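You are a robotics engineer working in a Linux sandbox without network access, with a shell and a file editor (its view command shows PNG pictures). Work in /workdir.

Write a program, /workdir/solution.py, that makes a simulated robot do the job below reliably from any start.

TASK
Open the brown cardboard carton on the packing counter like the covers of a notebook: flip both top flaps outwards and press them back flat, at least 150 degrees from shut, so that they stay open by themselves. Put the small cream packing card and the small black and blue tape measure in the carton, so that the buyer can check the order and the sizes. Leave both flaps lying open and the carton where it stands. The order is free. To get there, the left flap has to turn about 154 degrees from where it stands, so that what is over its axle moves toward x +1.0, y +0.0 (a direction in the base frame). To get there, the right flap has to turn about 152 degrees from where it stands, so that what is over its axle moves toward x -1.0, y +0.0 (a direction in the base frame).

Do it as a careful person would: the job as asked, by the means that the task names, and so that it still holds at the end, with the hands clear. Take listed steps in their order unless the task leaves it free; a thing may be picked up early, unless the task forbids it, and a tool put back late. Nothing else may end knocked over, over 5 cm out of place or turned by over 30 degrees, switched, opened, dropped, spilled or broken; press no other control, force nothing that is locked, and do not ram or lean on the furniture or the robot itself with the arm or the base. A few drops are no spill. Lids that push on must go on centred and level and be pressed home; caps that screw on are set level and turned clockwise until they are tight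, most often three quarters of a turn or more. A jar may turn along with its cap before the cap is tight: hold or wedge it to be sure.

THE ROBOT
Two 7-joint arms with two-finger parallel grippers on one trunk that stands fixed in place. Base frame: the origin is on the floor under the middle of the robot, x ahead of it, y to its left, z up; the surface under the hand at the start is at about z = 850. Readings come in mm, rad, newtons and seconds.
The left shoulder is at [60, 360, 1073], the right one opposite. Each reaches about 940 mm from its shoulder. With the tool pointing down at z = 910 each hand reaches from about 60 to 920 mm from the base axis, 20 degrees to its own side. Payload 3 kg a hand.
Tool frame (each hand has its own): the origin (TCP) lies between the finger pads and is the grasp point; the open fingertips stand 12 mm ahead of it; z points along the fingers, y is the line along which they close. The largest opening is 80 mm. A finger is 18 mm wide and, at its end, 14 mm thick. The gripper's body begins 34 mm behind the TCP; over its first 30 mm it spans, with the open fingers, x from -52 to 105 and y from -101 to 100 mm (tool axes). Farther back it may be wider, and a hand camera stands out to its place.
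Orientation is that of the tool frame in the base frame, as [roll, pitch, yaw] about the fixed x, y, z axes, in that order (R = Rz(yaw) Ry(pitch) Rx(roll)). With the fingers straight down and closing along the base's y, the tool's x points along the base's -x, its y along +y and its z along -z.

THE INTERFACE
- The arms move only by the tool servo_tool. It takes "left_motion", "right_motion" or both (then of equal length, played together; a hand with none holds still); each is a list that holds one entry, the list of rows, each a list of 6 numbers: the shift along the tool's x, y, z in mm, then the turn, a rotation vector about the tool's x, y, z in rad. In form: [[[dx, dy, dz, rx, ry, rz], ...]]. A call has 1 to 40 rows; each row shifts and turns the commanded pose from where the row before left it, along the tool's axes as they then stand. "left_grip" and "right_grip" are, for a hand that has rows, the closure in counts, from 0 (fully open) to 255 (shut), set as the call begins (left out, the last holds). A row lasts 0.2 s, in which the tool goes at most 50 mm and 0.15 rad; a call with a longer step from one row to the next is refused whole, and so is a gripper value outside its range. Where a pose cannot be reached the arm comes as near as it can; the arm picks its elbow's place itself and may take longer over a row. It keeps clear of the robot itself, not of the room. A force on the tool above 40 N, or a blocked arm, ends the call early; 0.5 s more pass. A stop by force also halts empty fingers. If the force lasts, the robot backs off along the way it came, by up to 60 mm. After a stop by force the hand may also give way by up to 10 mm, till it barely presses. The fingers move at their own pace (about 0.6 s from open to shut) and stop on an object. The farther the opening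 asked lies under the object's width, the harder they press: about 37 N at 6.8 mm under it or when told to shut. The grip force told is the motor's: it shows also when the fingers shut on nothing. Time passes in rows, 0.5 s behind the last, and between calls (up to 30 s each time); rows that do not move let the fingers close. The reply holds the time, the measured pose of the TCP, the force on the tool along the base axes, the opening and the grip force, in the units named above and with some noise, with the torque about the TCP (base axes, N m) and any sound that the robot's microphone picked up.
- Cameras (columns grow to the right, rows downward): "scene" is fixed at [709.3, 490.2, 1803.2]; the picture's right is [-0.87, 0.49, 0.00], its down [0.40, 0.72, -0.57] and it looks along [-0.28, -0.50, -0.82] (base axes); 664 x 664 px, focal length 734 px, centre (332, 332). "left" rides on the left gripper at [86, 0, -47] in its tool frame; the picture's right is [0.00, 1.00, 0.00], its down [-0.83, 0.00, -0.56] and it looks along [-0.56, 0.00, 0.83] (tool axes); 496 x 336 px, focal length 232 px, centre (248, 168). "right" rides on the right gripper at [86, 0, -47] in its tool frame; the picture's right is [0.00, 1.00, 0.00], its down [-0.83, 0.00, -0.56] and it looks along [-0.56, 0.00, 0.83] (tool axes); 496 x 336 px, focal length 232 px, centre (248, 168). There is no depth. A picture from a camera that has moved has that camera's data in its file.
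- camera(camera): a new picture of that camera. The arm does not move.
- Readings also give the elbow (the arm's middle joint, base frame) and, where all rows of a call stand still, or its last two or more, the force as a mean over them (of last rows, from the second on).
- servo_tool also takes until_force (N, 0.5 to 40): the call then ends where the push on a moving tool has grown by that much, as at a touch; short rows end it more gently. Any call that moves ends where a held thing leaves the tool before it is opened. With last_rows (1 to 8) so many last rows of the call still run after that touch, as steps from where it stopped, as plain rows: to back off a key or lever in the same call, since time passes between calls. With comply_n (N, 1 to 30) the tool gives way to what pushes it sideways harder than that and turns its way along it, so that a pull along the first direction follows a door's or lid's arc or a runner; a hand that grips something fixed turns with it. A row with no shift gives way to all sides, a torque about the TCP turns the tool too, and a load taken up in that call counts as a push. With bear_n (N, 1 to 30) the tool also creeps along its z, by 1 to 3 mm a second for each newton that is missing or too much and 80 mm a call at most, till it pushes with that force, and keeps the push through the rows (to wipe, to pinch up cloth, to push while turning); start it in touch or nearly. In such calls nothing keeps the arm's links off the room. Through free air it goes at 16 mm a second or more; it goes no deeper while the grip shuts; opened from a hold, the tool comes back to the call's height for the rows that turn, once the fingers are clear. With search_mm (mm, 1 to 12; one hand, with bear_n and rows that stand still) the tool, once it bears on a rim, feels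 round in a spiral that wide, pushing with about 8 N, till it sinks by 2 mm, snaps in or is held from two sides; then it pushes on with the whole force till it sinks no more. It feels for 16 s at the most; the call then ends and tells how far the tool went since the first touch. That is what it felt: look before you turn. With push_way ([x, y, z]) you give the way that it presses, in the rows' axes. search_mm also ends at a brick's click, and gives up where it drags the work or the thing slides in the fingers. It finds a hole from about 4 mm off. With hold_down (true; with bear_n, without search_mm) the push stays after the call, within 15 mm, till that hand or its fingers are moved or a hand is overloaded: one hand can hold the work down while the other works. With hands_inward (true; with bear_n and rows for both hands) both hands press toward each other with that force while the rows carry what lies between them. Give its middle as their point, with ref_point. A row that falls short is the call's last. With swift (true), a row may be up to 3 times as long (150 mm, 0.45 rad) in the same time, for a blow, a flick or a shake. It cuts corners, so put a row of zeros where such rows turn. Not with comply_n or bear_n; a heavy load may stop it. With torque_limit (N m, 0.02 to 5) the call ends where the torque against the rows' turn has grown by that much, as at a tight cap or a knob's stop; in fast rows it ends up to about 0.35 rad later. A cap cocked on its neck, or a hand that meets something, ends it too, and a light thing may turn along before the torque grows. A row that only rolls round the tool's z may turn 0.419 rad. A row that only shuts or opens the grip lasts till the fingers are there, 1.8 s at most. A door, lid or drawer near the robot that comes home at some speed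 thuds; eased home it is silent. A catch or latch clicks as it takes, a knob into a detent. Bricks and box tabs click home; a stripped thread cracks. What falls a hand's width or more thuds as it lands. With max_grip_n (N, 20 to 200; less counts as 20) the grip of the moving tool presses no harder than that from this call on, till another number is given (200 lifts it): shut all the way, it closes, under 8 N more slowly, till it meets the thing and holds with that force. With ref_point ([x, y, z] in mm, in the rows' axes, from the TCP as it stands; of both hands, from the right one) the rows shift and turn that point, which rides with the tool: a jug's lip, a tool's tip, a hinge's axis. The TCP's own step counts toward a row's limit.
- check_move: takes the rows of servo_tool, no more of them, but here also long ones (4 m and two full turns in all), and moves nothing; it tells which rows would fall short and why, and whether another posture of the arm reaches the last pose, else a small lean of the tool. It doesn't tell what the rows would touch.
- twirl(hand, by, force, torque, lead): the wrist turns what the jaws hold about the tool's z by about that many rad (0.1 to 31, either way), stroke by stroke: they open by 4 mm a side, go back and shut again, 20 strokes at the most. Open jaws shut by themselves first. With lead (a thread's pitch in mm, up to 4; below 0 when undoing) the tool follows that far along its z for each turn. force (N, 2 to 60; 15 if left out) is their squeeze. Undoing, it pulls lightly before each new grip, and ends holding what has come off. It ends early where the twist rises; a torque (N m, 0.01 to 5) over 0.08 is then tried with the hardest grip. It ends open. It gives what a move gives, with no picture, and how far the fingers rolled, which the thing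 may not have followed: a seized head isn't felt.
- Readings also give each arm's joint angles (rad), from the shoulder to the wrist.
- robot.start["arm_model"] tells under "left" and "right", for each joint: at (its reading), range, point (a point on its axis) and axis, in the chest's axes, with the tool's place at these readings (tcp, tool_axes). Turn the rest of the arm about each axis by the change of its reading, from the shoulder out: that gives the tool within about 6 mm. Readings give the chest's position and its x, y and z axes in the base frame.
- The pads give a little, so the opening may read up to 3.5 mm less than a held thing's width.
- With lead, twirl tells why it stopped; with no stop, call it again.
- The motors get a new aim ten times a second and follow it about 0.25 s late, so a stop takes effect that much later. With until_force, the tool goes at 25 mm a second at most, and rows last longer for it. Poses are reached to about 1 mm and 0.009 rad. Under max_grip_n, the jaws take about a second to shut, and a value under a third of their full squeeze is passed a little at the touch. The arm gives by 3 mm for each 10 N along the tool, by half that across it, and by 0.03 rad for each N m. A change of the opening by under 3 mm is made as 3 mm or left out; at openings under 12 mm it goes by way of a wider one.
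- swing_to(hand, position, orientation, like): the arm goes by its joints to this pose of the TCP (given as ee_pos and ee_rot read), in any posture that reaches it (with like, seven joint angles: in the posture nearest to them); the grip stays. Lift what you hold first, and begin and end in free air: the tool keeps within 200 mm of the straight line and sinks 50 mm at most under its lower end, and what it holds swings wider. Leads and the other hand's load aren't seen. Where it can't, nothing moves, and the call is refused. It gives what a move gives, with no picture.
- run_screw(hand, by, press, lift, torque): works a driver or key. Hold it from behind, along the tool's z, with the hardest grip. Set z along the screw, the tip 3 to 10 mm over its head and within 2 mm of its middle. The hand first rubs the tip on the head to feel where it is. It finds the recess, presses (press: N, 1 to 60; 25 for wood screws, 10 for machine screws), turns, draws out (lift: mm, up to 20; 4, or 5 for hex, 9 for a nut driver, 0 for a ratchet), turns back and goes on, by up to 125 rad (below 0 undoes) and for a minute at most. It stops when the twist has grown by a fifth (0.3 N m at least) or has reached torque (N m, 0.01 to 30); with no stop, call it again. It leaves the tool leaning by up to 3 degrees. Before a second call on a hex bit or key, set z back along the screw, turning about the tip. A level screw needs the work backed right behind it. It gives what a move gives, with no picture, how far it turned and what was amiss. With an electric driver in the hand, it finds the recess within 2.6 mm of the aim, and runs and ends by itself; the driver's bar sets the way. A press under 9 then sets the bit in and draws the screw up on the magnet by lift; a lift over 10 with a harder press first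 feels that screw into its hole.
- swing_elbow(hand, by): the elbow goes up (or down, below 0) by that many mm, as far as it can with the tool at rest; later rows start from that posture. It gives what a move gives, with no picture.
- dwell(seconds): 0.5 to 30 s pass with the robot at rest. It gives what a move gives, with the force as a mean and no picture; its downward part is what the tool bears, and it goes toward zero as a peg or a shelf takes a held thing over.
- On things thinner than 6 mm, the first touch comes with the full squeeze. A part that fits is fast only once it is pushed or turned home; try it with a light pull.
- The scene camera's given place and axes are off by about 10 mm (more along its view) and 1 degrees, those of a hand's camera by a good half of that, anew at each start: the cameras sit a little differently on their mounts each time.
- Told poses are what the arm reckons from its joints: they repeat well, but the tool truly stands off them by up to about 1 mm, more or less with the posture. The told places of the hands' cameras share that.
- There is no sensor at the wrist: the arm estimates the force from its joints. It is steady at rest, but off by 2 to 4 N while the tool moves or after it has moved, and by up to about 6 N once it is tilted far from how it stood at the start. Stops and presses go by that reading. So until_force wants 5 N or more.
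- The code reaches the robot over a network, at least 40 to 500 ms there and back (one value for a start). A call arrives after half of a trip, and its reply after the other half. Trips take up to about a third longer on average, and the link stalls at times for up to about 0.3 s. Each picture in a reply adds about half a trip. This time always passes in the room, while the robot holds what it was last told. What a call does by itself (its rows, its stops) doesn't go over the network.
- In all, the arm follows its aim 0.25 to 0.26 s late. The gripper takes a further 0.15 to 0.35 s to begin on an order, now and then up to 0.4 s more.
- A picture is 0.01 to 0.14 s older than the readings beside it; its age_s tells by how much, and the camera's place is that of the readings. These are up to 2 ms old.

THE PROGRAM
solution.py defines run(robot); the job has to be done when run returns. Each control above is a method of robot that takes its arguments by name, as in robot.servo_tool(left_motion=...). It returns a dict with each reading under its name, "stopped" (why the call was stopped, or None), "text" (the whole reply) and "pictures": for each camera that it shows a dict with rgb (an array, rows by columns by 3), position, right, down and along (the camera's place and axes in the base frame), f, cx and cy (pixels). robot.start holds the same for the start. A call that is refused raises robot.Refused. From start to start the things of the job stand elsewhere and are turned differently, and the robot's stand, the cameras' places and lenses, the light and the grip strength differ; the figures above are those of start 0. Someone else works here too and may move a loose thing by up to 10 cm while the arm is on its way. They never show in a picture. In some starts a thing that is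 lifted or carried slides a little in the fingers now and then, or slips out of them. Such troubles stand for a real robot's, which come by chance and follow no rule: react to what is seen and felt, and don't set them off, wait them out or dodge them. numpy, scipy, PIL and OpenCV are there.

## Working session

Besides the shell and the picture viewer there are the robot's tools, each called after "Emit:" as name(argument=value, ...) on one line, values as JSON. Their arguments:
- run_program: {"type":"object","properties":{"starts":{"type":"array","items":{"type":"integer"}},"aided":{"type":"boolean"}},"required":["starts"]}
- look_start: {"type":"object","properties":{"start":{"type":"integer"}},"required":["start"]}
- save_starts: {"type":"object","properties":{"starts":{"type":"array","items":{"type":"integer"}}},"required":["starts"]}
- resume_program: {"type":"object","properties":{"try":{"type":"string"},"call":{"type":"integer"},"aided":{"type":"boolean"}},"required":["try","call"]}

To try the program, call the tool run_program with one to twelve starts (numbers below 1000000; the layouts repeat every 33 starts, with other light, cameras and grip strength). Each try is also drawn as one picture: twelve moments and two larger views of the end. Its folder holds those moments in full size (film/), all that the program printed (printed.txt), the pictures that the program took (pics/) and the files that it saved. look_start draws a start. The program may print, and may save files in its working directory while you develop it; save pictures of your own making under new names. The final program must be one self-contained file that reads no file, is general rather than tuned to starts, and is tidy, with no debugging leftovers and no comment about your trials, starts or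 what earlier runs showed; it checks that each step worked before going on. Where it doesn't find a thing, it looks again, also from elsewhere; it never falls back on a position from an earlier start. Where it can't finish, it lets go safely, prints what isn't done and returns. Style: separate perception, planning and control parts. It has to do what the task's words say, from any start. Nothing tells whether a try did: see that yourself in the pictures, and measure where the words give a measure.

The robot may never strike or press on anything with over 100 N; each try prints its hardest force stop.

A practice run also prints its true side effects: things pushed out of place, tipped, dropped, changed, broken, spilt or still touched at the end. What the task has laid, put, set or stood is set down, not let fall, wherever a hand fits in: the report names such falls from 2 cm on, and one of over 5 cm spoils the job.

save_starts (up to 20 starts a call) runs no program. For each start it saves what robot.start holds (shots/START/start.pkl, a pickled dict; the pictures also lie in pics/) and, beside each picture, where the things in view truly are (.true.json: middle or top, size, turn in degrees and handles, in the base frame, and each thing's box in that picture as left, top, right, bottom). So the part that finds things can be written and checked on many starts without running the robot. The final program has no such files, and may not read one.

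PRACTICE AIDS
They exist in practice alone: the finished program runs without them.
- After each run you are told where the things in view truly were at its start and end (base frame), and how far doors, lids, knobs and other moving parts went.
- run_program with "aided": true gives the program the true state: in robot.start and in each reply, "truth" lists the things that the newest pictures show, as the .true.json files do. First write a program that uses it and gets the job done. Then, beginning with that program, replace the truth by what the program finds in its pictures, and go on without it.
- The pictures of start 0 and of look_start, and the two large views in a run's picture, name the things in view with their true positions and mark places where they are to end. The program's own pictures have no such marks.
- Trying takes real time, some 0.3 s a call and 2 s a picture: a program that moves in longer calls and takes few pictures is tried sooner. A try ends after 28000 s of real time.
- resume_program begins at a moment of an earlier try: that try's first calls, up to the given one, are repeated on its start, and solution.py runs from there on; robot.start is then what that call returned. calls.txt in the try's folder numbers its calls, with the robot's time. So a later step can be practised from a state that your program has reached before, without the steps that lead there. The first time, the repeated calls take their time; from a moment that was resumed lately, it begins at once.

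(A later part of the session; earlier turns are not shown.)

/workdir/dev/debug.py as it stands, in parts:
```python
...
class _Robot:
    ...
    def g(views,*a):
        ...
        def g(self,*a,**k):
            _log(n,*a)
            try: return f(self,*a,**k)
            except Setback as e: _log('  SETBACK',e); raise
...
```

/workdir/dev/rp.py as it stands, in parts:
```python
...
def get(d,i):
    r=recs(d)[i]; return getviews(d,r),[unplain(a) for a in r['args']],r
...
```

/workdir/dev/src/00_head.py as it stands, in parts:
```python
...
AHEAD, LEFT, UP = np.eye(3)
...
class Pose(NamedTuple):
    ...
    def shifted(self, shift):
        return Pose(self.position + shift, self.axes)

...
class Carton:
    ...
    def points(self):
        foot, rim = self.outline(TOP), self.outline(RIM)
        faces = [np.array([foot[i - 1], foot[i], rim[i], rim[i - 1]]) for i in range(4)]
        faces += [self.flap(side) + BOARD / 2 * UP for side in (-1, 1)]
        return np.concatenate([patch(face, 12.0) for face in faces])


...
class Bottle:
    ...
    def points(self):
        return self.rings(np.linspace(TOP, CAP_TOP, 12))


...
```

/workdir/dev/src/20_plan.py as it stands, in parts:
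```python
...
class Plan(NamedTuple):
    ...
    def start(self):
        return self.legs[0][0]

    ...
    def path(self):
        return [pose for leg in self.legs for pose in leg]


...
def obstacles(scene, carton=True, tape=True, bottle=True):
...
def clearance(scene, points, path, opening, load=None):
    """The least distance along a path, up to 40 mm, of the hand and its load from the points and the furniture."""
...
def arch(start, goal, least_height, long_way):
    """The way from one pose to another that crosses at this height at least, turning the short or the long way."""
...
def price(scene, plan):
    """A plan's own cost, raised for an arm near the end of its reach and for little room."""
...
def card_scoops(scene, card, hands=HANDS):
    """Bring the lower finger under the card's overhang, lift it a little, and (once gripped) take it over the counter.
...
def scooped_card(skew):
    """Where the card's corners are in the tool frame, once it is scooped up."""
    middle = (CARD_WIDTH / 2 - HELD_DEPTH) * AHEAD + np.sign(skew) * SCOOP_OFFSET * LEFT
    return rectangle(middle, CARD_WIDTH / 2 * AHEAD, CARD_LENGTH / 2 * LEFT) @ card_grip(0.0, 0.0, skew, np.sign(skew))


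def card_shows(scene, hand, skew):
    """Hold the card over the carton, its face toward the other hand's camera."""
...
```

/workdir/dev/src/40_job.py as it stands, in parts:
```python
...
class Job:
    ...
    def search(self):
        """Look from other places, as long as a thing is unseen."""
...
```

```bash
cd /workdir && ls runs/049_start31 && cut -c1-210 runs/049_start31/log.txt | head -120
```

```text
calls.txt
film
film.png
log.txt
pics
printed.txt
rec.pkl
solution.py
    [0] find_carton 12 [498.5 154.5 -48.6  10.7  13. ] err [ 0.5 -0.5  0.4] true 10.8 12.9 2.4s
    [1] find_bottle 12 [799.6 250.4] true ([800.0, 250.0, 956.0], 0) 0.6s
    [2] find_card 12 [ 411.  -271.2  850.5] -0  err [ 1.  -1.2  0.5 -0.2] 1.3s
    [3] find_tape 12 [475.2 488.  883.5] 24 True err [ 0.2 -1.   0.5 -0.2] 13.0s
open_flap 1
    plan right [ 487.7  166.7 1083.6] z [0.33, -0.38, -0.87] cost 19 room 40 open 0 25.5s
      #17  52.0 r 14 [ 488.7  166.9 1083. ] F [2.6, -0.1, 0.0] w 0.0 q [ 0.8  0.5  0.3  1.3 -0.6  1.5 -1.1] ez 1307.1 
    [4] find_carton 1 [496.3 153.3 -48.5  10.7  13. ] err [-1.7 -1.7  0.5] true 10.8 12.9 0.1s
    plan right [ 485.5  165.5 1083.6] z [0.33, -0.37, -0.87] cost 19 room 40 open 0 1.0s
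      #20  53.8 r 1 [ 485.8  164.9 1084.8] F [2.8, 1.5, 0.1] w 0.0 q [ 0.8  0.5  0.3  1.4 -0.6  1.5 -1.1] ez 1310.0 
      #21  55.1 r 3 [485.4 165.7 995.9] F [2.1, 0.7, 1.3] w 0.0 q [ 0.7  0.5  0.3  1.5 -0.5  1.3 -1.1] ez 1305.1 
      #22  57.4 r 8 [486.3 164.  960.5] F [3.1, 1.8, 2.6] w 0.0 q [ 0.7  0.6  0.3  1.6 -0.5  1.2 -1.1] ez 1297.0 
      #23  58.7 r 3 [495.9 154.1 961.1] F [1.5, 3.2, 2.3] w 0.0 q [ 0.7  0.6  0.3  1.6 -0.6  1.2 -1.1] ez 1299.1 
      #24  63.5 r 20 [610.9  22.5 984.2] F [2.6, 2.2, 2.2] w 0.0 q [ 0.7  0.5  0.1  1.7 -0.9  1.2 -1.1] ez 1307.9 
      #25  64.8 r 3 [614.8  19.9 971.8] F [3.9, 1.3, 2.6] w 0.0 q [ 0.7  0.5  0.1  1.7 -0.9  1.2 -1. ] ez 1303.1 
      #26  66.1 r 3 [ 614.3   19.7 1062.8] F [2.2, 1.6, 0.6] w 0.0 q [ 0.7  0.4  0.1  1.6 -0.9  1.3 -1.2] ez 1326.9 
      #28  70.6 r 18 [ 411.9 -142.2 1294.8] F [0.6, 0.3, -0.3] w 0.0 q [ 0.5 -0.4  0.   1.9  0.1  1.7 -0.5] ez 1396.0 
take_stock
    [5] find_carton 2 [501.8 150.8 -48.5 165.8   1.8] err [ 0.8 -1.2  0.5] true 165.7 1.1 0.4s
    [6] find_tape 2 [475.4 487.8 883.5] 22 True err [ 0.4 -1.2  0.5 -2.1] 0.8s
    [7] find_card 2 [ 410.8 -271.3  850.5] -0  err [ 0.8 -1.3  0.5 -0.4] 0.4s
    [8] find_bottle 2 [799.4 248.6] true ([800.0, 250.0, 956.0], 0) 0.7s
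put_tape
    plan left [475.4 487.8 971. ] z [-0.0, -0.0, -1.0] cost 345 room 40 open 54 6.0s
      #32  80.6 l 14 [475.  487.6 970.4] F [-0.4, -1.9, -0.7] w 53.6 q [-0.4 -0.2  0.1  2.6  0.   0.8  0.1] ez 1398.8 
    [9] find_tape 1 [473.9 488.1 883.5] 24 True err [-1.1 -0.9  0.5  0.1] 0.1s
    plan left [473.9 488.1 971. ] z [-0.0, -0.0, -1.0] cost 344 room 40 open 54 2.7s
      #35  83.2 l 1 [474.4 488.9 971.7] F [-0.6, -2.5, -1.0] w 53.6 q [-0.4 -0.2  0.1  2.6  0.   0.8  0.1] ez 1398.9 
      #36  86.9 l 6 [473.6 487.9 896.1] F [-0.3, -0.5, -1.0] w 53.6 q [-0.4 -0.   0.1  2.6  0.   0.5  0.1] ez 1390.8 
    [10] find_tape 1 [474.9 484.6 883.5] 17 True err [-0.1 -4.4  0.5 -6.8] 0.1s
      #38  90.1 l 3 [473.6 488.  896.3] F [-0.4, -0.6, -1.0] w 32.0 q [-0.4 -0.   0.1  2.6  0.   0.5  0.1] ez 1390.8 
      #39  92.0 l 6 [474.  488.2 970.2] F [0.9, -1.1, -2.9] w 31.6 q [-0.3 -0.2  0.   2.6  0.   0.8  0.1] ez 1398.9 
    plan left [ 599.8  167.5 1020. ] z [0.0, 0.0, -1.0] cost 333 room 23 open 54 0.6s
      #41  96.1 l 15 [ 599.3  166.5 1018.4] F [0.0, -0.9, -3.4] w 31.6 q [-0.1  0.1  0.4  2.  -0.1  1.   1.1] ez 1375.0 
      #42  97.6 l 5 [ 599.3  166.4 1015.7] F [-0.1, -1.7, -2.1] w 31.6 q [-0.   0.1  0.4  2.  -0.1  1.   1.1] ez 1375.0 stopped in row 4 (left hand): the force on the tool changed by as much as was asked; the c
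      #43 100.5 l 15 [ 499.1  422.1 1000.4] F [-0.9, -3.1, -1.5] w 0.0 q [-0.3 -0.2  0.1  2.5  0.   0.8  0.3] ez 1399.0 stopped in row 11 (left hand): the held thing left the tool; the commanded pose is now the
  SETBACK it has slipped out of the fingers
      #45 104.2 l 14 [ 418.1  447.3 1294.2] F [-0.4, -1.3, -1.0] w 0.0 q [-0.  -0.5 -0.2  2.  -0.   1.7 -1.1] ez 1389.0 
take_stock
    [11] find_carton 2 [518.3 116.3 -56.3 167.5   1. ] err [1.3 0.3 0.7] true 166.2 -0.0 0.2s
    [12] find_tape 2 [508.1 365.7 866. ] 209 False err [ 1.1 -0.3  0.   2.1] 1.5s
    [13] find_card 2 [ 411.1 -271.3  850.5] -0  err [ 1.1 -1.3  0.5 -0.2] 0.1s
    [14] find_bottle 2 [799.2 250.1] true ([800.0, 250.0, 956.0], 0) 0.1s
put_tape
    plan left [508.1 365.7 942. ] z [-0.0, 0.0, -1.0] cost 402 room 29 open 80 7.1s
      #49 114.6 l 14 [506.9 365.1 941.3] F [-0.6, -1.7, -0.6] w 80.0 q [ 0.1 -0.1 -0.1  2.6 -0.   0.7 -1.1] ez 1395.0 
    [15] find_tape 1 [567.1 368.8 866. ] 207 False err [0.1 0.8 0.  0.4] 2.2s
    plan left [555.3 391.6 937.5] z [0.16, -0.3, -0.94] cost 459 room 21 open 80 5.1s
      #52 119.3 l 6 [556.4 392.5 937.9] F [-0.1, -1.0, -0.4] w 80.0 q [ 0.1  0.  -0.2  2.4  0.6  0.6 -1.7] ez 1387.0 
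    [16] find_tape 1 [566.4 368.8 866. ] 207 False err [-0.6  0.8  0.   0. ] 0.2s
    plan left [554.8 391.7 937.5] z [0.16, -0.3, -0.94] cost 460 room 21 open 80 2.8s
      #55 122.1 l 1 [554.2 391.6 937.2] F [0.2, -0.8, -0.2] w 80.0 q [ 0.1  0.  -0.2  2.5  0.6  0.6 -1.7] ez 1387.0 
      #56 125.8 l 5 [565.8 368.9 866.3] F [-0.9, -0.9, -0.1] w 80.0 q [ 0.1  0.2 -0.1  2.4  0.8  0.5 -1.8] ez 1363.8 
    [17] find_tape 1 [564.4 369.1 866. ] 207 False err [-2.6  1.1  0.  -0. ] 0.1s
      #58 128.4 l 3 [566.  368.9 866.6] F [-0.8, -1.0, -0.3] w 71.6 q [ 0.1  0.2 -0.1  2.4  0.8  0.5 -1.8] ez 1363.8 
      #59 130.4 l 6 [554.9 391.4 937.4] F [-0.1, -0.8, -3.7] w 71.6 q [ 0.1  0.  -0.2  2.4  0.6  0.6 -1.7] ez 1387.0 
    plan left [621.3 116.3 991. ] z [0.19, -0.28, -0.94] cost 332 room 7 open 80 0.6s
      #61 134.9 l 18 [622.5 116.2 991.9] F [-1.6, -1.1, -3.1] w 71.6 q [ 0.3  0.2  0.1  2.2  0.3  0.5 -0.9] ez 1370.0 
      #62 136.8 l 6 [620.9 115.8 965.3] F [-0.4, -0.8, -3.8] w 71.6 q [ 0.3  0.2  0.1  2.2  0.4  0.5 -0.9] ez 1364.0 
      #63 140.2 l 13 [620.6 116.6 944.8] F [-0.1, -0.9, -0.7] w 71.6 q [ 0.3  0.3  0.1  2.2  0.4  0.4 -0.9] ez 1358.0 stopped in row 13 (left hand): the force on the tool changed by as much as was asked; the co
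      #64 141.7 l 3 [620.7 116.4 943.9] F [-0.4, -1.1, -0.4] w 80.0 q [ 0.3  0.3  0.1  2.2  0.4  0.4 -0.9] ez 1358.0 
      #65 143.5 l 5 [ 608.   137.5 1012.2] F [0.5, -1.5, -1.4] w 80.0 q [ 0.2  0.1  0.1  2.2  0.4  0.6 -0.9] ez 1381.1 
    [18] find_tape 1 [621.9 116.8 945. ] 215 False err [-0.1  1.8  1.   0.9] 0.2s
      #68 147.7 l 14 [ 435.1  413.7 1294.1] F [0.5, -0.4, -1.2] w 80.0 q [ 0.  -0.5 -0.1  1.9 -0.   1.7 -1.1] ez 1392.1 
      #69 149.8 l 3 [ 435.4  413.2 1294.1] F [0.5, -0.4, -1.5] w 0.0 q [ 0.  -0.5 -0.1  1.9 -0.   1.7 -1.1] ez 1392.1 
      #71 151.9 r 6 [ 434.1 -180.6 1295.1] F [0.4, 1.2, 1.0] w 0.0 q [ 0.5 -0.4 -0.   1.9  0.1  1.7 -0.5] ez 1397.0 
take_stock
    [19] find_carton 2 [518.  114.8 -57.2 166.5   0.5] err [ 1.  -1.2 -0.2] true 166.2 -0.0 0.1s
    [20] find_tape 2 [626.7 113.4 945. ] 214 False err [ 4.7 -1.6  1.   0.1] 0.1s
    [21] find_card 2 [ 410.8 -271.1  850.5] 0  err [ 0.8 -1.1  0.5  0. ] 0.1s
    [22] find_bottle 2 [799.  250.9] true ([800.0, 250.0, 956.0], 0) 0.2s
open_flap -1
    plan left [ 469.1   61.5 1066. ] z [-0.27, 0.42, -0.87] cost 56 room 27 open 0 1.7s
      #75 157.2 l 14 [ 468.6   60.9 1066.2] F [0.3, -1.5, -0.3] w 0.0 q [ 0.3  0.2  0.4  1.8 -0.2  1.7 -0.2] ez 1366.1 
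    [23] find_carton 1 [517.1 115.7 -57.2 166.5   0.5] err [ 0.1 -0.3 -0.2] true 166.2 -0.0 0.1s
    plan left [ 468.1   62.4 1066. ] z [-0.27, 0.42, -0.87] cost 56 room 27 open 0 1.2s
      #78 159.1 l 1 [ 467.8   62.6 1066.1] F [0.4, -1.6, -0.7] w 0.0 q [ 0.3  0.2  0.4  1.8 -0.2  1.7 -0.2] ez 1366.9 
      #79 160.4 l 3 [467.6  63.8 979. ] F [-0.5, -1.7, -0.3] w 0.0 q [ 0.3  0.2  0.4  2.1 -0.2  1.3 -0.2] ez 1370.2 
      #80 162.8 l 8 [467.6  63.2 942.9] F [0.3, -0.9, 0.4] w 0.0 q [ 0.3  0.2  0.4  2.1 -0.2  1.2 -0.2] ez 1362.9 
      #81 164.1 l 3 [460.   75.  943.4] F [2.1, -3.0, -0.5] w 0.0 q [ 0.3  0.2  0.4  2.1 -0.2  1.2 -0.2] ez 1367.9 
      #82 169.0 l 21 [363.4 224.6 980.2] F [-0.1, -0.8, -0.8] w 0.0 q [ 0.3 -0.1  0.3  2.4 -0.3  1.5 -0.3] ez 1393.1 
      #83 170.1 l 2 [361.4 227.8 972.8] F [0.2, -1.8, -0.9] w 0.0 q [ 0.3 -0.1  0.3  2.4 -0.3  1.5 -0.3] ez 1392.9 
      #84 171.4 l 3 [ 361.9  227.8 1062.4] F [-0.4, -1.2, -0.1] w 0.0 q [ 0.3 -0.2  0.3  2.3 -0.2  1.7 -0.4] ez 1398.0 
      #86 174.4 l 10 [ 433.3  412.3 1294.6] F [-0.6, -1.9, -0.9] w 0.0 q [ 0.1 -0.5 -0.2  2.  -0.   1.7 -1. ] ez 1390.1 
take_stock
    [24] find_carton 2 [514.4 119.7 -58.  169.1 165.3] err [ 0.4 -0.3 -0. ] true 167.4 164.4 0.4s
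    [25] find_tape 2 [626.6 114.4 945. ] 219 False err [ 5.6 -1.6  1.   5.8] 0.3s
    [26] find_card 2 [ 410.6 -271.3  850.5] -0  err [ 0.6 -1.3  0.5 -0.1] 0.2s
    [27] find_bottle 2 [799.3 250.7] true ([800.0, 250.0, 956.0], 0) 0.1s
put_card
    plan right [ 264.4 -161.3  939.4] z [0.63, -0.64, -0.44] cost 58 room 13 open 80 5.4s
    plan right [ 434.6 -271.3  966.5] z [-0.0, 0.0, -1.0] cost 31 room 11 open 80 1.2s
      #91 182.9 r 14 [ 434.6 -270.7  966.4] F [1.3, 0.9, -0.1] w 80.0 q [ 0.2 -0.3  0.   2.7  0.   0.8  0.2] ez 1399.0 
    [28] find_card 1 [ 410.6 -270.1  850.5] 0  err [ 0.6 -0.1  0.5  0.1] 0.1s
    plan right [ 434.6 -270.1  966.5] z [-0.0, -0.0, -1.0] cost 31 room 10 open 80 1.2s
      #94 184.8 r 1 [ 434.5 -270.7  966.5] F [1.3, 0.9, -0.1] w 80.0 q [ 0.2 -0.3  0.   2.7  0.   0.8  0.2] ez 1399.0 
      #95 186.3 r 4 [ 433.9 -269.6  881.5] F [1.0, 0.1, 0.3] w 80.0 q [ 0.2 -0.1  0.   2.8  0.   0.5  0.2] ez 1395.0 
      #96 187.8 r 4 [ 435.1 -270.1  866.8] F [1.7, 1.2, 1.5] w 80.0 q [ 0.2 -0.   0.1  2.8  0.   0.4  0.2] ez 1392.2 
    [29] find_card 1 [ 411.  -272.3  850.5] 0  err [ 1.  -2.3  0.5  0.1] 0.1s
      #98 190.2 r 6 [ 435.6 -270.4  862.4] F [0.4, 1.4, 6.2] w 80.0 q [ 0.2 -0.   0.1  2.8  0.   0.4  0.2] ez 1391.0 
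      #99 194.1 r 16 [ 327.3 -217.4  862.6] F [4.3, -0.7, 7.3] w 80.0 q [ 0.3 -0.3  0.2  3.   0.1  0.4  0.4] ez 1399.1 
      #100 195.8 r 5 [ 327.7 -216.8  964.6] F [1.4, 2.0, 0.6] w 80.0 q [ 0.4 -0.6  0.2  3.   0.1  0.8  0.4] ez 1376.0 
    [30] find_card 1 [ 331.6 -229.4  850.5] 1  err [ 0.6 -0.4  0.5 -0. ] 0.3s
    plan right [ 350.  -229.1  968.4] z [-0.26, -0.0, -0.97] cost 16 room 11 open 80 0.9s
      #103 198.8 r 6 [ 350.5 -229.5  968.2] F [1.2, 1.0, -0.7] w 80.0 q [ 0.3 -0.4  0.1  2.7  0.1  1.1  0.3] ez 1395.0 
    [31] find_card 1 [ 331.8 -229.3  850.5] 1  err [ 0.8 -0.3  0.5 -0. ] 0.1s
    plan right [ 350.2 -229.   968.4] z [-0.26, -0.0, -0.97] cost 16 room 11 open 80 1.0s
      #106 200.5 r 1 [ 349.8 -228.   968.3] F [1.0, 0.3, -0.2] w 80.0 q [ 0.3 -0.4  0.1  2.7  0.1  1.1  0.3] ez 1396.1 
      #107 202.0 r 4 [ 350.1 -229.2  882.9] F [1.6, -0.4, 1.2] w 80.0 q [ 0.3 -0.2  0.1  2.8  0.2  0.8  0.2] ez 1398.8 
      #108 203.3 r 3 [ 350.6 -228.8  868.4] F [1.4, 1.0, 1.0] w 80.0 q [ 0.3 -0.1  0.1  2.8  0.2  0.7  0.2] ez 1397.1 
    [32] find_card 1 [ 331.7 -230.5  850.5] 1  err [ 0.7 -1.5  0.5 -0.2] 0.1s
      #110 205.7 r 6 [ 350.5 -229.1  864.4] F [0.1, 0.3, 7.2] w 80.0 q [ 0.3 -0.1  0.1  2.8  0.2  0.7  0.2] ez 1396.9 
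      #111 207.2 r 4 [ 323.5 -216.8  864.2] F [4.8, -0.6, 6.7] w 80.0 q [ 0.4 -0.2  0.1  2.9  0.2  0.7  0.3] ez 1398.9 
      #112 208.9 r 5 [ 321.6 -217.5  966.8] F [1.5, 1.6, 0.0] w 80.0 q [ 0.4 -0.5  0.1  2.8  0.2  1.1  0.3] ez 1390.9 
    [33] find_card 1 [ 311.5 -219.3  850.5] 0  err [ 0.5 -0.3  0.5  0.4] 0.1s
    plan right [ 329.9 -219.2  968.4] z [-0.26, -0.0, -0.97] cost 16 room 24 open 80 0.6s
      #115 210.5 r 1 [ 330.1 -219.5  967.7] F [1.0, 1.2, -0.4] w 80.0 q [ 0.3 -0.5  0.1  2.8  0.2  1.1  0.3] ez 1392.0 
    [34] find_card 1 [ 311.1 -219.4  850.5] 0  err [ 0.1 -0.4  0.5  0.1] 0.1s
    plan right [ 329.5 -219.4  968.4] z [-0.26, -0.0, -0.97] cost 16 room 24 open 80 0.6s
      #118 212.2 r 1 [ 329.6 -218.9  968.5] F [1.5, 0.7, 0.0] w 80.0 q [ 0.3 -0.5  0.1  2.8  0.2  1.1  0.3] ez 1392.1 
```

```bash
cd /workdir && cut -c1-200 runs/049_start31/log.txt | sed -n 120,160p; sed -n 38,46p runs/049_start31/calls.txt | cut -c1-500; ls runs/049_start31/film
```

```text
      #118 212.2 r 1 [ 329.6 -218.9  968.5] F [1.5, 0.7, 0.0] w 80.0 q [ 0.3 -0.5  0.1  2.8  0.2  1.1  0.3] ez 1392.1 
      #119 213.7 r 4 [ 329.6 -220.3  884. ] F [1.8, 1.9, 2.3] w 80.0 q [ 0.3 -0.2  0.1  2.9  0.2  0.8  0.3] ez 1399.0 
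      #120 215.2 r 4 [ 329.  -219.   868.2] F [1.3, 1.0, 2.3] w 80.0 q [ 0.4 -0.2  0.1  2.9  0.2  0.7  0.3] ez 1398.9 
    [35] find_card 1 [ 311.7 -220.3  850.5] 0  err [ 0.7 -1.3  0.5  0.2] 0.2s
      #122 217.6 r 6 [ 330.1 -219.   864.4] F [-0.5, 0.4, 7.2] w 80.0 q [ 0.4 -0.2  0.1  2.9  0.2  0.7  0.3] ez 1398.1 
      #123 218.7 r 2 [ 321.8 -217.1  864.3] F [4.1, -0.7, 7.2] w 80.0 q [ 0.4 -0.2  0.1  2.9  0.2  0.7  0.3] ez 1398.9 
      #124 220.4 r 5 [ 322.  -218.   966.9] F [3.3, -0.6, -0.1] w 80.0 q [ 0.3 -0.5  0.1  2.8  0.2  1.1  0.3] ez 1391.0 
    [36] find_card 1 [ 304.  -217.9  850.5] 0  err [1.  0.1 0.5 0.2] 0.1s
    plan right [ 264.5 -162.1  939.4] z [0.63, -0.64, -0.44] cost 47 room 13 open 80 0.7s
      #127 225.5 r 18 [ 264.5 -161.7  939.4] F [2.3, 0.6, 2.0] w 80.0 q [ 0.5 -0.3  0.9  2.8 -0.8  1.3  0.6] ez 1391.9 
    [37] find_card 1 [ 302.7 -216.6  850.5] 0  err [-0.3  1.4  0.5  0.1] 0.1s
      #129 231.0 r 14 [ 298.8 -192.   868.5] F [1.0, 1.7, 1.6] w 80.0 q [ 0.3  0.1  0.8  2.8 -1.1  1.3  0.9] ez 1382.0 
      #130 232.7 r 5 [ 299.1 -191.6  891.4] F [2.2, 0.8, 0.7] w 80.0 q [ 0.3 -0.   0.8  2.8 -1.1  1.2  0.8] ez 1390.8 
      #131 234.8 r 3 [ 299.1 -191.6  891.3] F [2.4, 0.7, 0.7] w 0.0 q [ 0.3 -0.   0.8  2.8 -1.1  1.2  0.8] ez 1390.9 
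      #132 236.2 r 2 [ 304.6 -192.2  906.5] F [4.4, 0.2, 0.1] w 0.0 q [ 0.4 -0.1  0.8  2.8 -1.   1.2  0.7] ez 1393.9 
    [38] find_card 1 None 0.3s
      #134 239.3 r 5 [ 398.1 -191.2  965.8] F [2.4, 2.2, 1.5] w 0.0 q [ 0.2 -0.2  0.7  2.7 -1.1  1.1  0.5] ez 1396.1 
      #135 242.3 r 6 [ 299.3 -192.3  951.7] F [4.0, -0.4, 2.0] w 0.0 q [ 0.4 -0.4  0.8  2.9 -0.9  1.2  0.5] ez 1390.1 
      #136 243.7 r 3 [ 299.2 -191.4  911.2] F [3.4, 0.5, 1.8] w 0.0 q [ 0.4 -0.2  0.8  2.9 -1.   1.2  0.7] ez 1394.0 
      #137 247.2 r 13 [ 298.9 -191.3  887.8] F [3.4, 1.0, 2.8] w 0.0 q [ 0.3 -0.   0.8  2.8 -1.1  1.2  0.8] ez 1389.9 stopped in row 13 (right hand): the force on the tool changed by as much as was as
      #138 249.3 r 3 [ 298.9 -191.4  887.8] F [3.6, 1.0, 2.2] w 79.8 q [ 0.3 -0.   0.8  2.8 -1.1  1.2  0.8] ez 1390.8 
  SETBACK there is no room for the hand, or no arm reaches
      #139 252.2 r 7 [ 286.5 -179.7  956.8] F [4.0, 0.6, 1.2] w 79.8 q [ 0.5 -0.4  0.8  2.9 -0.8  1.2  0.5] ez 1389.0 
      #141 255.9 r 14 [ 430.6 -176.6 1293.8] F [0.2, -1.3, -0.4] w 79.8 q [ 0.5 -0.4 -0.1  1.9  0.1  1.7 -0.5] ez 1395.9 
      #142 257.9 r 3 [ 430.5 -176.6 1294.1] F [0.1, -1.4, -0.6] w 0.0 q [ 0.5 -0.4 -0.1  1.9  0.1  1.7 -0.5] ez 1395.9 
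take_stock
    [39] find_carton 2 [514.5 119.7 -58.  168.5 165.2] err [ 0.5 -0.3 -0. ] true 167.4 164.4 0.2s
    [40] find_tape 2 [626.8 115.  945. ] 220 False err [ 5.8 -1.   1.   7.2] 0.2s
    [41] find_card 2 [ 321.3 -216.7  850.5] -8  err [ 0.3 -0.7  0.5 -0.5] 0.2s
    [42] find_bottle 2 [799.4 250.6] true ([800.0, 250.0, 956.0], 0) 0.1s
put_card
    plan right [ 264.4 -142.7  939.4] z [0.63, -0.64, -0.44] cost 51 room 12 open 80 6.4s
    plan right [ 339.6 -219.2  968.4] z [-0.26, 0.03, -0.97] cost 16 room 15 open 80 0.7s
      #147 266.5 r 14 [ 340.  -218.3  968.7] F [1.1, -0.9, 1.9] w 80.0 q [ 0.4 -0.4  0.1  2.8  0.2  1.   0.4] ez 1394.0 
    [43] find_card 1 [ 321.9 -215.9  850.5] -7  err [ 0.9  0.1  0.5 -0. ] 0.1s
    plan right [ 340.2 -218.1  968.4] z [-0.26, 0.03, -0.97] cost 16 room 13 open 80 0.6s
      #150 268.0 r 1 [ 339.8 -218.1  968.5] F [1.3, -0.4, 1.3] w 80.0 q [ 0.4 -0.4  0.1  2.8  0.2  1.   0.4] ez 1394.0 
      #151 269.6 r 4 [ 339.4 -217.8  882.6] F [1.4, -0.8, 0.3] w 80.0 q [ 0.4 -0.2  0.1  2.8  0.2  0.7  0.4] ez 1399.0 
      #152 270.9 r 3 [ 340.9 -217.9  868.6] F [0.6, 0.3, 1.2] w 80.0 q [ 0.4 -0.2  0.1  2.8  0.2  0.7  0.4] ez 1398.0 
    [44] find_card 1 [ 322.2 -217.5  850.5] -7  err [ 1.2 -1.5  0.5 -0.1] 0.1s
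      #154 273.2 r 6 [ 341.2 -217.9  864.4] F [-0.5, 0.0, 7.0] w 80.0 q [ 0.4 -0.1  0.1  2.8  0.2  0.7  0.4] ez 1396.9 
38 90.1 s servo_tool
39 92.0 s servo_tool
40 92.2 s check_move
41 96.1 s servo_tool
42 97.6 s servo_tool
43 100.5 s servo_tool
44 100.7 s check_move
45 104.2 s servo_tool
46 104.5 s camera
00_0s.png
01_54s.png
02_82s.png
03_117s.png
04_152s.png
05_188s.png
06_235s.png
07_292s.png
08_362s.png
09_482s.png
10_594s.png
11_695s.png
```

View /workdir/runs/049_start31/film.png

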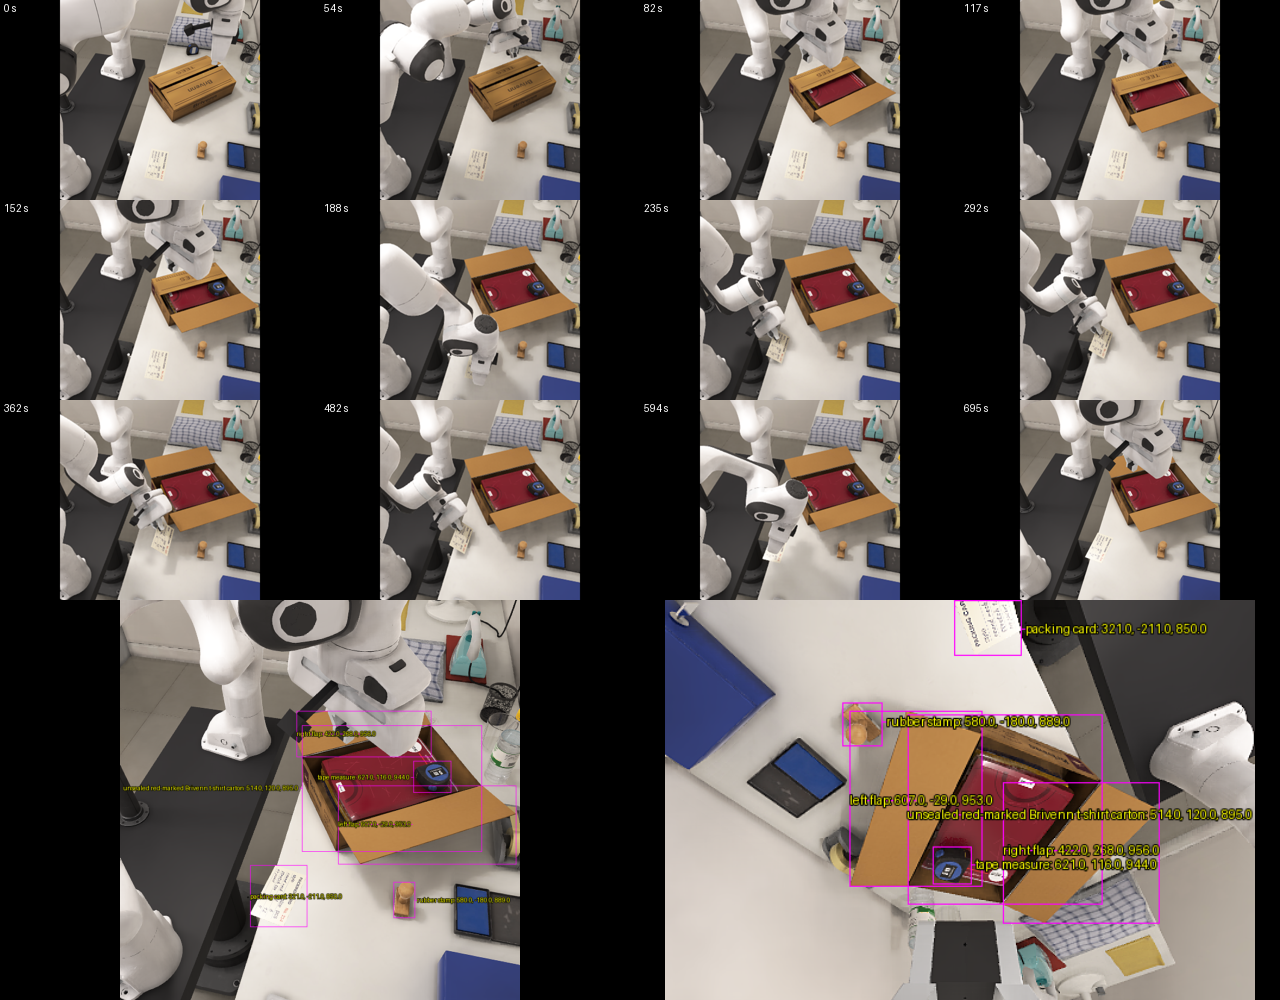

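```bash
cd /workdir && cat > solution.py <<'EOF'
def run(robot):
    print(robot.start['text'][:900])
    robot.camera(camera='scene'); robot.camera(camera='left'); robot.camera(camera='right')
    for i in range(5):
        r=robot.servo_tool(left_motion=[[[0,0,4.7,0,0,0]]],until_force=12)
        print(r['left_ee_pos'],r['left_ft_force'],r['left_moment'],r['stopped'])
    robot.camera(camera='scene'); robot.camera(camera='left'); robot.camera(camera='right')
    r=robot.servo_tool(left_motion=[[[0,0,-4.7,0,0,0]]*5])
    r=robot.servo_tool(left_motion=[[[0,0,4.7,0,0,0]]*5],until_force=12)
    print(r['text'])
EOF
```

```text
(no output)
```

Emit:
resume_program(try="049_start31", call=41)

```text
start 31: the program ran to its end; ended at 106 s after 13 calls; force stops 0; side effects: tape measure is still touched; picture: runs/050_start31/film.png
truly, at the start (base frame, mm): left flap middle [539.0, 109.0, 952.0], turned to 10.8 degrees (shut 0.0, open 170.0); right flap middle [457.0, 202.0, 954.0], turned to 12.9 degrees (shut 0.0, open 170.0); packing card middle [410.0, -270.0, 850.0], turned -90.0 degrees; unsealed red-marked Brivenn t-shirt carton middle [498.0, 155.0, 895.0], turned 131.0 degrees; tape measure middle [475.0, 489.0, 883.0], turned -156.0 degrees; lid middle [800.0, 250.0, 1060.0], turned -90.0 degrees; bagged t-shirt middle [495.0, 155.0, 917.0]; rubber stamp middle [580.0, -180.0, 889.0], turned -90.0 degrees; bagged t-shirt middle [498.0, 156.0, 892.0]; iron plug middle [885.0, 590.0, 1050.0], turned -90.0 degrees; bagged t-shirt middle [501.0, 157.0, 867.0]; water bottle middle [800.0, 250.0, 956.0], turned -90.0 degrees
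truly, at the end (base frame, mm): left flap middle [612.0, -31.0, 954.0], turned to 166.3 degrees (shut 0.0, open 170.0); right flap middle [484.0, 167.0, 941.0], turned to -0.0 degrees (shut 0.0, open 170.0); packing card middle [410.0, -270.0, 850.0], turned -90.0 degrees; unsealed red-marked Brivenn t-shirt carton middle [517.0, 116.0, 895.0], turned 123.0 degrees; tape measure middle [600.0, 167.0, 976.0], turned -138.0 degrees; bagged t-shirt middle [513.0, 118.0, 917.0]; bagged t-shirt middle [516.0, 118.0, 892.0]; bagged t-shirt middle [519.0, 119.0, 867.0]; lid middle [800.0, 250.0, 1060.0], turned -90.0 degrees; water bottle middle [800.0, 250.0, 956.0], turned -90.0 degrees; tape dispenser middle [810.0, 30.0, 886.0], turned -90.0 degrees; tumbler middle [800.0, 370.0, 896.0], turned -90.0 degrees; top packing counter drawer middle [513.0, 200.0, 662.0], slid to 0.0 (shut 0.0, open 488.0); rubber stamp middle [580.0, -180.0, 889.0], turned -90.0 degrees; ink pad middle [760.0, -170.0, 858.0], turned -90.0 degrees; pen pot middle [810.0, 510.0, 899.0], turned -90.0 degrees
truly, parts that move: left flap turns from 0 (shut) to 170 (open) degrees: 10.8 at the start, 10.8 to 166.3 on the way, 166.3 at the end; right flap turns from 0 (shut) to 170 (open) degrees: 12.9 at the start, -0 to 12.9 on the way, -0 at the end; cash box key turns from 0 (shut) to 90 (open) degrees: 0 at the start, 0 to 0 on the way, 0 at the end; cash box lid turns from 0 (shut) to 105 (open) degrees: -0 at the start, -0 to -0 on the way, -0 at the end; iron heat dial turns from 0 (shut) to 270 (open) degrees: 0 at the start, 0 to 0 on the way, 0 at the end; top packing counter drawer slides from 0 (shut) to 488 (open) mm: 0 at the start, 0 to 0 on the way, 0 at the end
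time: 96.1
left_ee_pos: [599.2, 166.6, 1018.5]
left_ee_rot: [3.14, -0.002, -2.421]
left_ft_force: [0.0, -0.9, -3.4]
left_moment: [0.13, 0.02, 0.02]
left_gripper_width: 31.6
left_grasp_force: 35.9
left_joint angles: [-0.052, 0.14, 0.408, 2.046, -0.065, 0.97, 1.11]
left_elbow: [180.9, 332.9, 1374.8]
right_ee_pos: [412.1, -142.2, 1294.7]
right_ee_rot: [3.049, 0.012, -2.182]
right_ft_force: [1.1, 0.5, -0.1]
right_moment: [0.02, 0.14, 0.05]
right_gripper_width: 0.0
right_grasp_force: 27.5
right_joint angles: [0.487, -0.396, 0.016, 1.902, 0.094, 1.665, -0.452]
right_elbow: [18.9, -379.9, 1396.1]
left joints allow a turn about the tool's z of: [5.236, -0.873]
chest position: [0.2, 0.1, 1073.0]
chest axes: [[1.0, -0.0001, -0.0001], [0.0001, 1.0, 0.0], [0.0001, 0.0, 1.0]]
heard: thud
[599.1, 166.3, 1015.6] [-0.3, -1.2, -0.6] [0.2, 0.04, 0.0] None
[599.4, 166.1, 1015.5] [-1.5, -0.6, 8.5] [0.23, 0.25, 0.0] None
[599.8, 165.8, 1015.3] [-3.0, -0.3, 18.2] [0.34, 0.36, -0.02] None
[599.9, 165.8, 1015.2] [-2.2, -0.7, 25.5] [0.36, 0.42, -0.03] None
[600.3, 165.5, 1015.1] [-4.0, -0.4, 35.3] [0.49, 0.56, -0.01] None
time: 105.9
left_ee_pos: [599.5, 166.5, 1015.3]
left_ee_rot: [3.136, 0.005, -2.419]
left_ft_force: [-1.0, -1.2, -0.7]
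left_moment: [0.08, -0.07, -0.05]
left_gripper_width: 31.6
left_grasp_force: 36.6
left_joint angles: [-0.044, 0.143, 0.401, 2.049, -0.075, 0.965, 1.121]
left_elbow: [181.9, 333.0, 1375.0]
right_ee_pos: [412.0, -142.1, 1294.6]
right_ee_rot: [3.049, 0.012, -2.182]
right_ft_force: [0.7, 0.5, 0.0]
right_moment: [-0.05, 0.06, 0.05]
right_gripper_width: 0.0
right_grasp_force: 27.5
right_joint angles: [0.487, -0.396, 0.016, 1.902, 0.094, 1.665, -0.452]
right_elbow: [18.9, -379.9, 1396.1]
left joints allow a turn about the tool's z of: [5.236, -0.873]
chest position: [0.1, -0.1, 1073.0]
chest axes: [[1.0, 0.0, 0.0], [0.0, 1.0, 0.0], [0.0, 0.0, 1.0]]
stopped in row 4 (left hand): the force on the tool changed by as much as was asked; the commanded pose now lies on the row's line, as far along as the tool got
```

```bash
cd /workdir && cat > dev/t40.py <<'EOF'
import glob,re,os
import numpy as np
rows=[]
for d in sorted(glob.glob('/workdir/runs/0[2-4]*')):
    if not os.path.exists(d+'/log.txt'): continue
    L=open(d+'/log.txt').read().split('\n'); out=[]; i=0
    while i<len(L):
        if L[i].startswith('put_tape'):
            j=i+1
            while j<len(L) and not L[j].startswith('take_stock'): j+=1
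            seq=[]
            for l in L[i:j]:
                m=re.match(r'\s+#\d+\s+(\S+) (\w) (\d+) \[(.*?)\] F \[.*?\] w (\S+) .*? ez \S+ (.*)',l)
                if m: seq.append((float(m[1]),np.array(m[4].split(),float),float(m[5]),m[6]))
            k=[n for n in range(1,len(seq)) if seq[n][2]<seq[n-1][2]-3]
            if k:
                k=k[0]; g=seq[k]; s='w%.0f z%.0f'%(g[2],g[1][2])
                for n in range(k+1,len(seq)):
                    if 'left the tool' in seq[n][3] or seq[n][2]<10: s+=' LOST call+%d z%.0f d%.0f %s'%(n-k,seq[n][1][2],np.linalg.norm((seq[n][1]-g[1])[:2]),seq[n][3][:18]); break
                    if seq[n][2]>g[2]+5: s+=' down z%.0f (+%.0f) w%.0f'%(seq[n][1][2],seq[n][1][2]-g[1][2],seq[n-1][2]); break
                out.append(s)
            i=j
        i+=1
    if out: rows.append((int(d.split('start')[1]),os.path.basename(d)[:3],out))
for s,r,o in sorted(rows):
    normal=len(o)==1 and re.search(r'\+(7[6-9]|8[01])\)',o[0])
    if not normal: print(s,r,' | '.join(o))
print(len(rows))
EOF
python3 dev/t40.py
```

```text
0 039 w0 z1294 | w71 z890 down z968 (+78) w71
0 048 w71 z892 down z896 (+4) w71
1 049 w69 z897 down z974 (+78) w69 | w70 z971 down z901 (+-70) w69
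2 020 w0 z1294 | w0 z1295 | w0 z1294 | w0 z1294 | w0 z1294
2 021 w0 z1294 | w71 z890 down z968 (+77) w71
2 039 w0 z1294 | w71 z891 down z969 (+78) w71
4 020 w0 z1294 | w32 z896 LOST call+2 z1043 d2 stopped in row 4 ( | w0 z1294 | w0 z1294 | w0 z1295
4 021 w32 z896 down z974 (+78) w32 | w32 z974 down z970 (+-5) w32 | w0 z1294
4 024 w32 z896 LOST call+2 z1060 d24 stopped in row 6 ( | w32 z896 down z974 (+77) w32
6 049 w32 z897 down z976 (+79) w32 | w70 z972 down z898 (+-74) w70
10 047 w32 z897 LOST call+1 z971 d1 stopped in row 6 ( | w67 z868 down z947 (+79) w67
12 039 w32 z896 LOST call+2 z1121 d47 stopped in row 8 ( | w32 z897 down z975 (+78) w32
12 043 w32 z896 LOST call+1 z961 d1 stopped in row 6 ( | w32 z896 down z974 (+78) w32
12 048 w0 z1297 | w54 z972 down z966 (+-6) w54
12 049 w72 z892 LOST call+1 z936 d0 stopped in row 4 ( | w71 z892 down z974 (+82) w69 | w0 z1298 | w69 z975 down z902 (+-73) w69
14 039 w32 z896 LOST call+1 z950 d1 stopped in row 5 ( | w32 z896 down z974 (+78) w32
15 039 w32 z896 LOST call+1 z958 d42 stopped in row 6 ( | w32 z895 down z973 (+78) w32
15 049 w32 z896 down z974 (+78) w32 | w70 z971 down z898 (+-73) w70
17 049 w71 z892 down z971 (+79) w71 | w0 z1295 | w70 z975 down z904 (+-71) w70
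19 020 w0 z1299 | w0 z1299 | w0 z1300 | w0 z1299 | w0 z1298
23 020 w0 z1300 | w0 z1300 | w0 z1300 | w0 z1301 | w0 z1300
24 042 w32 z896 LOST call+2 z1061 d130 stopped in row 10  | w71 z891 down z972 (+81) w70
25 020 w0 z1300 | w0 z1300 | w0 z1302 | w0 z1300 | w0 z1302
25 048 w71 z892 down z896 (+4) w71
29 049 w32 z908 down z985 (+77) w32 | w71 z971 down z897 (+-74) w71
30 049 w70 z893 down z901 (+8) w69
31 049 w32 z896 LOST call+4 z1000 d71 stopped in row 11  | w72 z867 down z944 (+77) w72
75
```

```bash
cd /workdir && cat > dev/t41.py <<'EOF'
exec(open('/workdir/dev/rp.py').read())
d='049_start31'
v,a,r=get(d,38); sc=a[0]; card=a[1]
sc.shoulders={'left':np.array([60,360,1073.]),'right':np.array([60,-360,1073.])}
ps=sorted(card_scoops(sc,card,['right']),key=lambda p:price(sc,p))
for p in ps[:6]: print(np.degrees(p.goal[1]),p.room,price(sc,p),p.legs[-1][-1].position)
p=ps[0]; skew=p.goal[1]; start=p.legs[-1][-1]; load=scooped_card(skew)
pts=obstacles(sc)
print('start',clearance(sc,pts,[start],0.,load),clearance(sc,sc.clutter,[start],0.,load),clearance(sc,sc.carton.points(),[start],0.,load))
for q in card_shows(sc,'right',skew):
    print(q.start.position,q.room,[ (lw,rise,round(clearance(sc,pts,[start]+arch(start,q.start,min(start.position[2],q.start.position[2])+rise,lw),0.,load))) for lw in (False,) for rise in (0,40,90,150,220,300)])
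for dz in (0,5,10,20,30,40,60,80): print(dz,clearance(sc,pts,[start.shifted(dz*UP)],0.,load))
EOF
python3 dev/t41.py
```

```text
-40.0 12.860800942983303 68.41759717105009 [ 398.6 -191.6  966.4]
-40.0 12.860800942983303 86.41759717105009 [ 368.6 -191.7 1026.4]
-46.0 6.3761199770021335 87.8716400689936 [ 398.6 -191.6  966.4]
-29.999999999999996 23.50965654440023 102.01985078563857 [ 398.6 -191.6  966.4]
-46.0 6.3761199770021335 105.8716400689936 [ 368.6 -191.7 1026.4]
-29.999999999999996 19.246684536664308 122.27979717564564 [ 368.6 -191.7 1026.4]
start 21.725858788946837 40.0 21.725858788946837
[ 498.5  145.2 1060. ] 40.0 [(False, 0, 0), (False, 40, 0), (False, 90, 8), (False, 150, 6), (False, 220, 7), (False, 300, 6)]
[ 498.5  145.2 1060. ] 40.0 [(False, 0, 0), (False, 40, 0), (False, 90, 8), (False, 150, 6), (False, 220, 7), (False, 300, 6)]
[ 498.5  145.2 1060. ] 40.0 [(False, 0, 0), (False, 40, 0), (False, 90, 8), (False, 150, 6), (False, 220, 7), (False, 300, 6)]
[ 465.7  107.4 1060. ] 40.0 [(False, 0, 0), (False, 40, 0), (False, 90, 8), (False, 150, 6), (False, 220, 7), (False, 300, 6)]
[ 465.7  107.4 1060. ] 36.0991085184532 [(False, 0, 0), (False, 40, 0), (False, 90, 8), (False, 150, 6), (False, 220, 7), (False, 300, 6)]
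[ 465.7  107.4 1060. ] 40.0 [(False, 0, 0), (False, 40, 0), (False, 90, 8), (False, 150, 6), (False, 220, 7), (False, 300, 6)]
0 21.725858788946837
5 20.318330552581244
10 18.770519810893656
20 15.953405680329256
30 12.848468537655114
40 9.6229660489718
60 9.045372180423826
80 25.409891773547162
```

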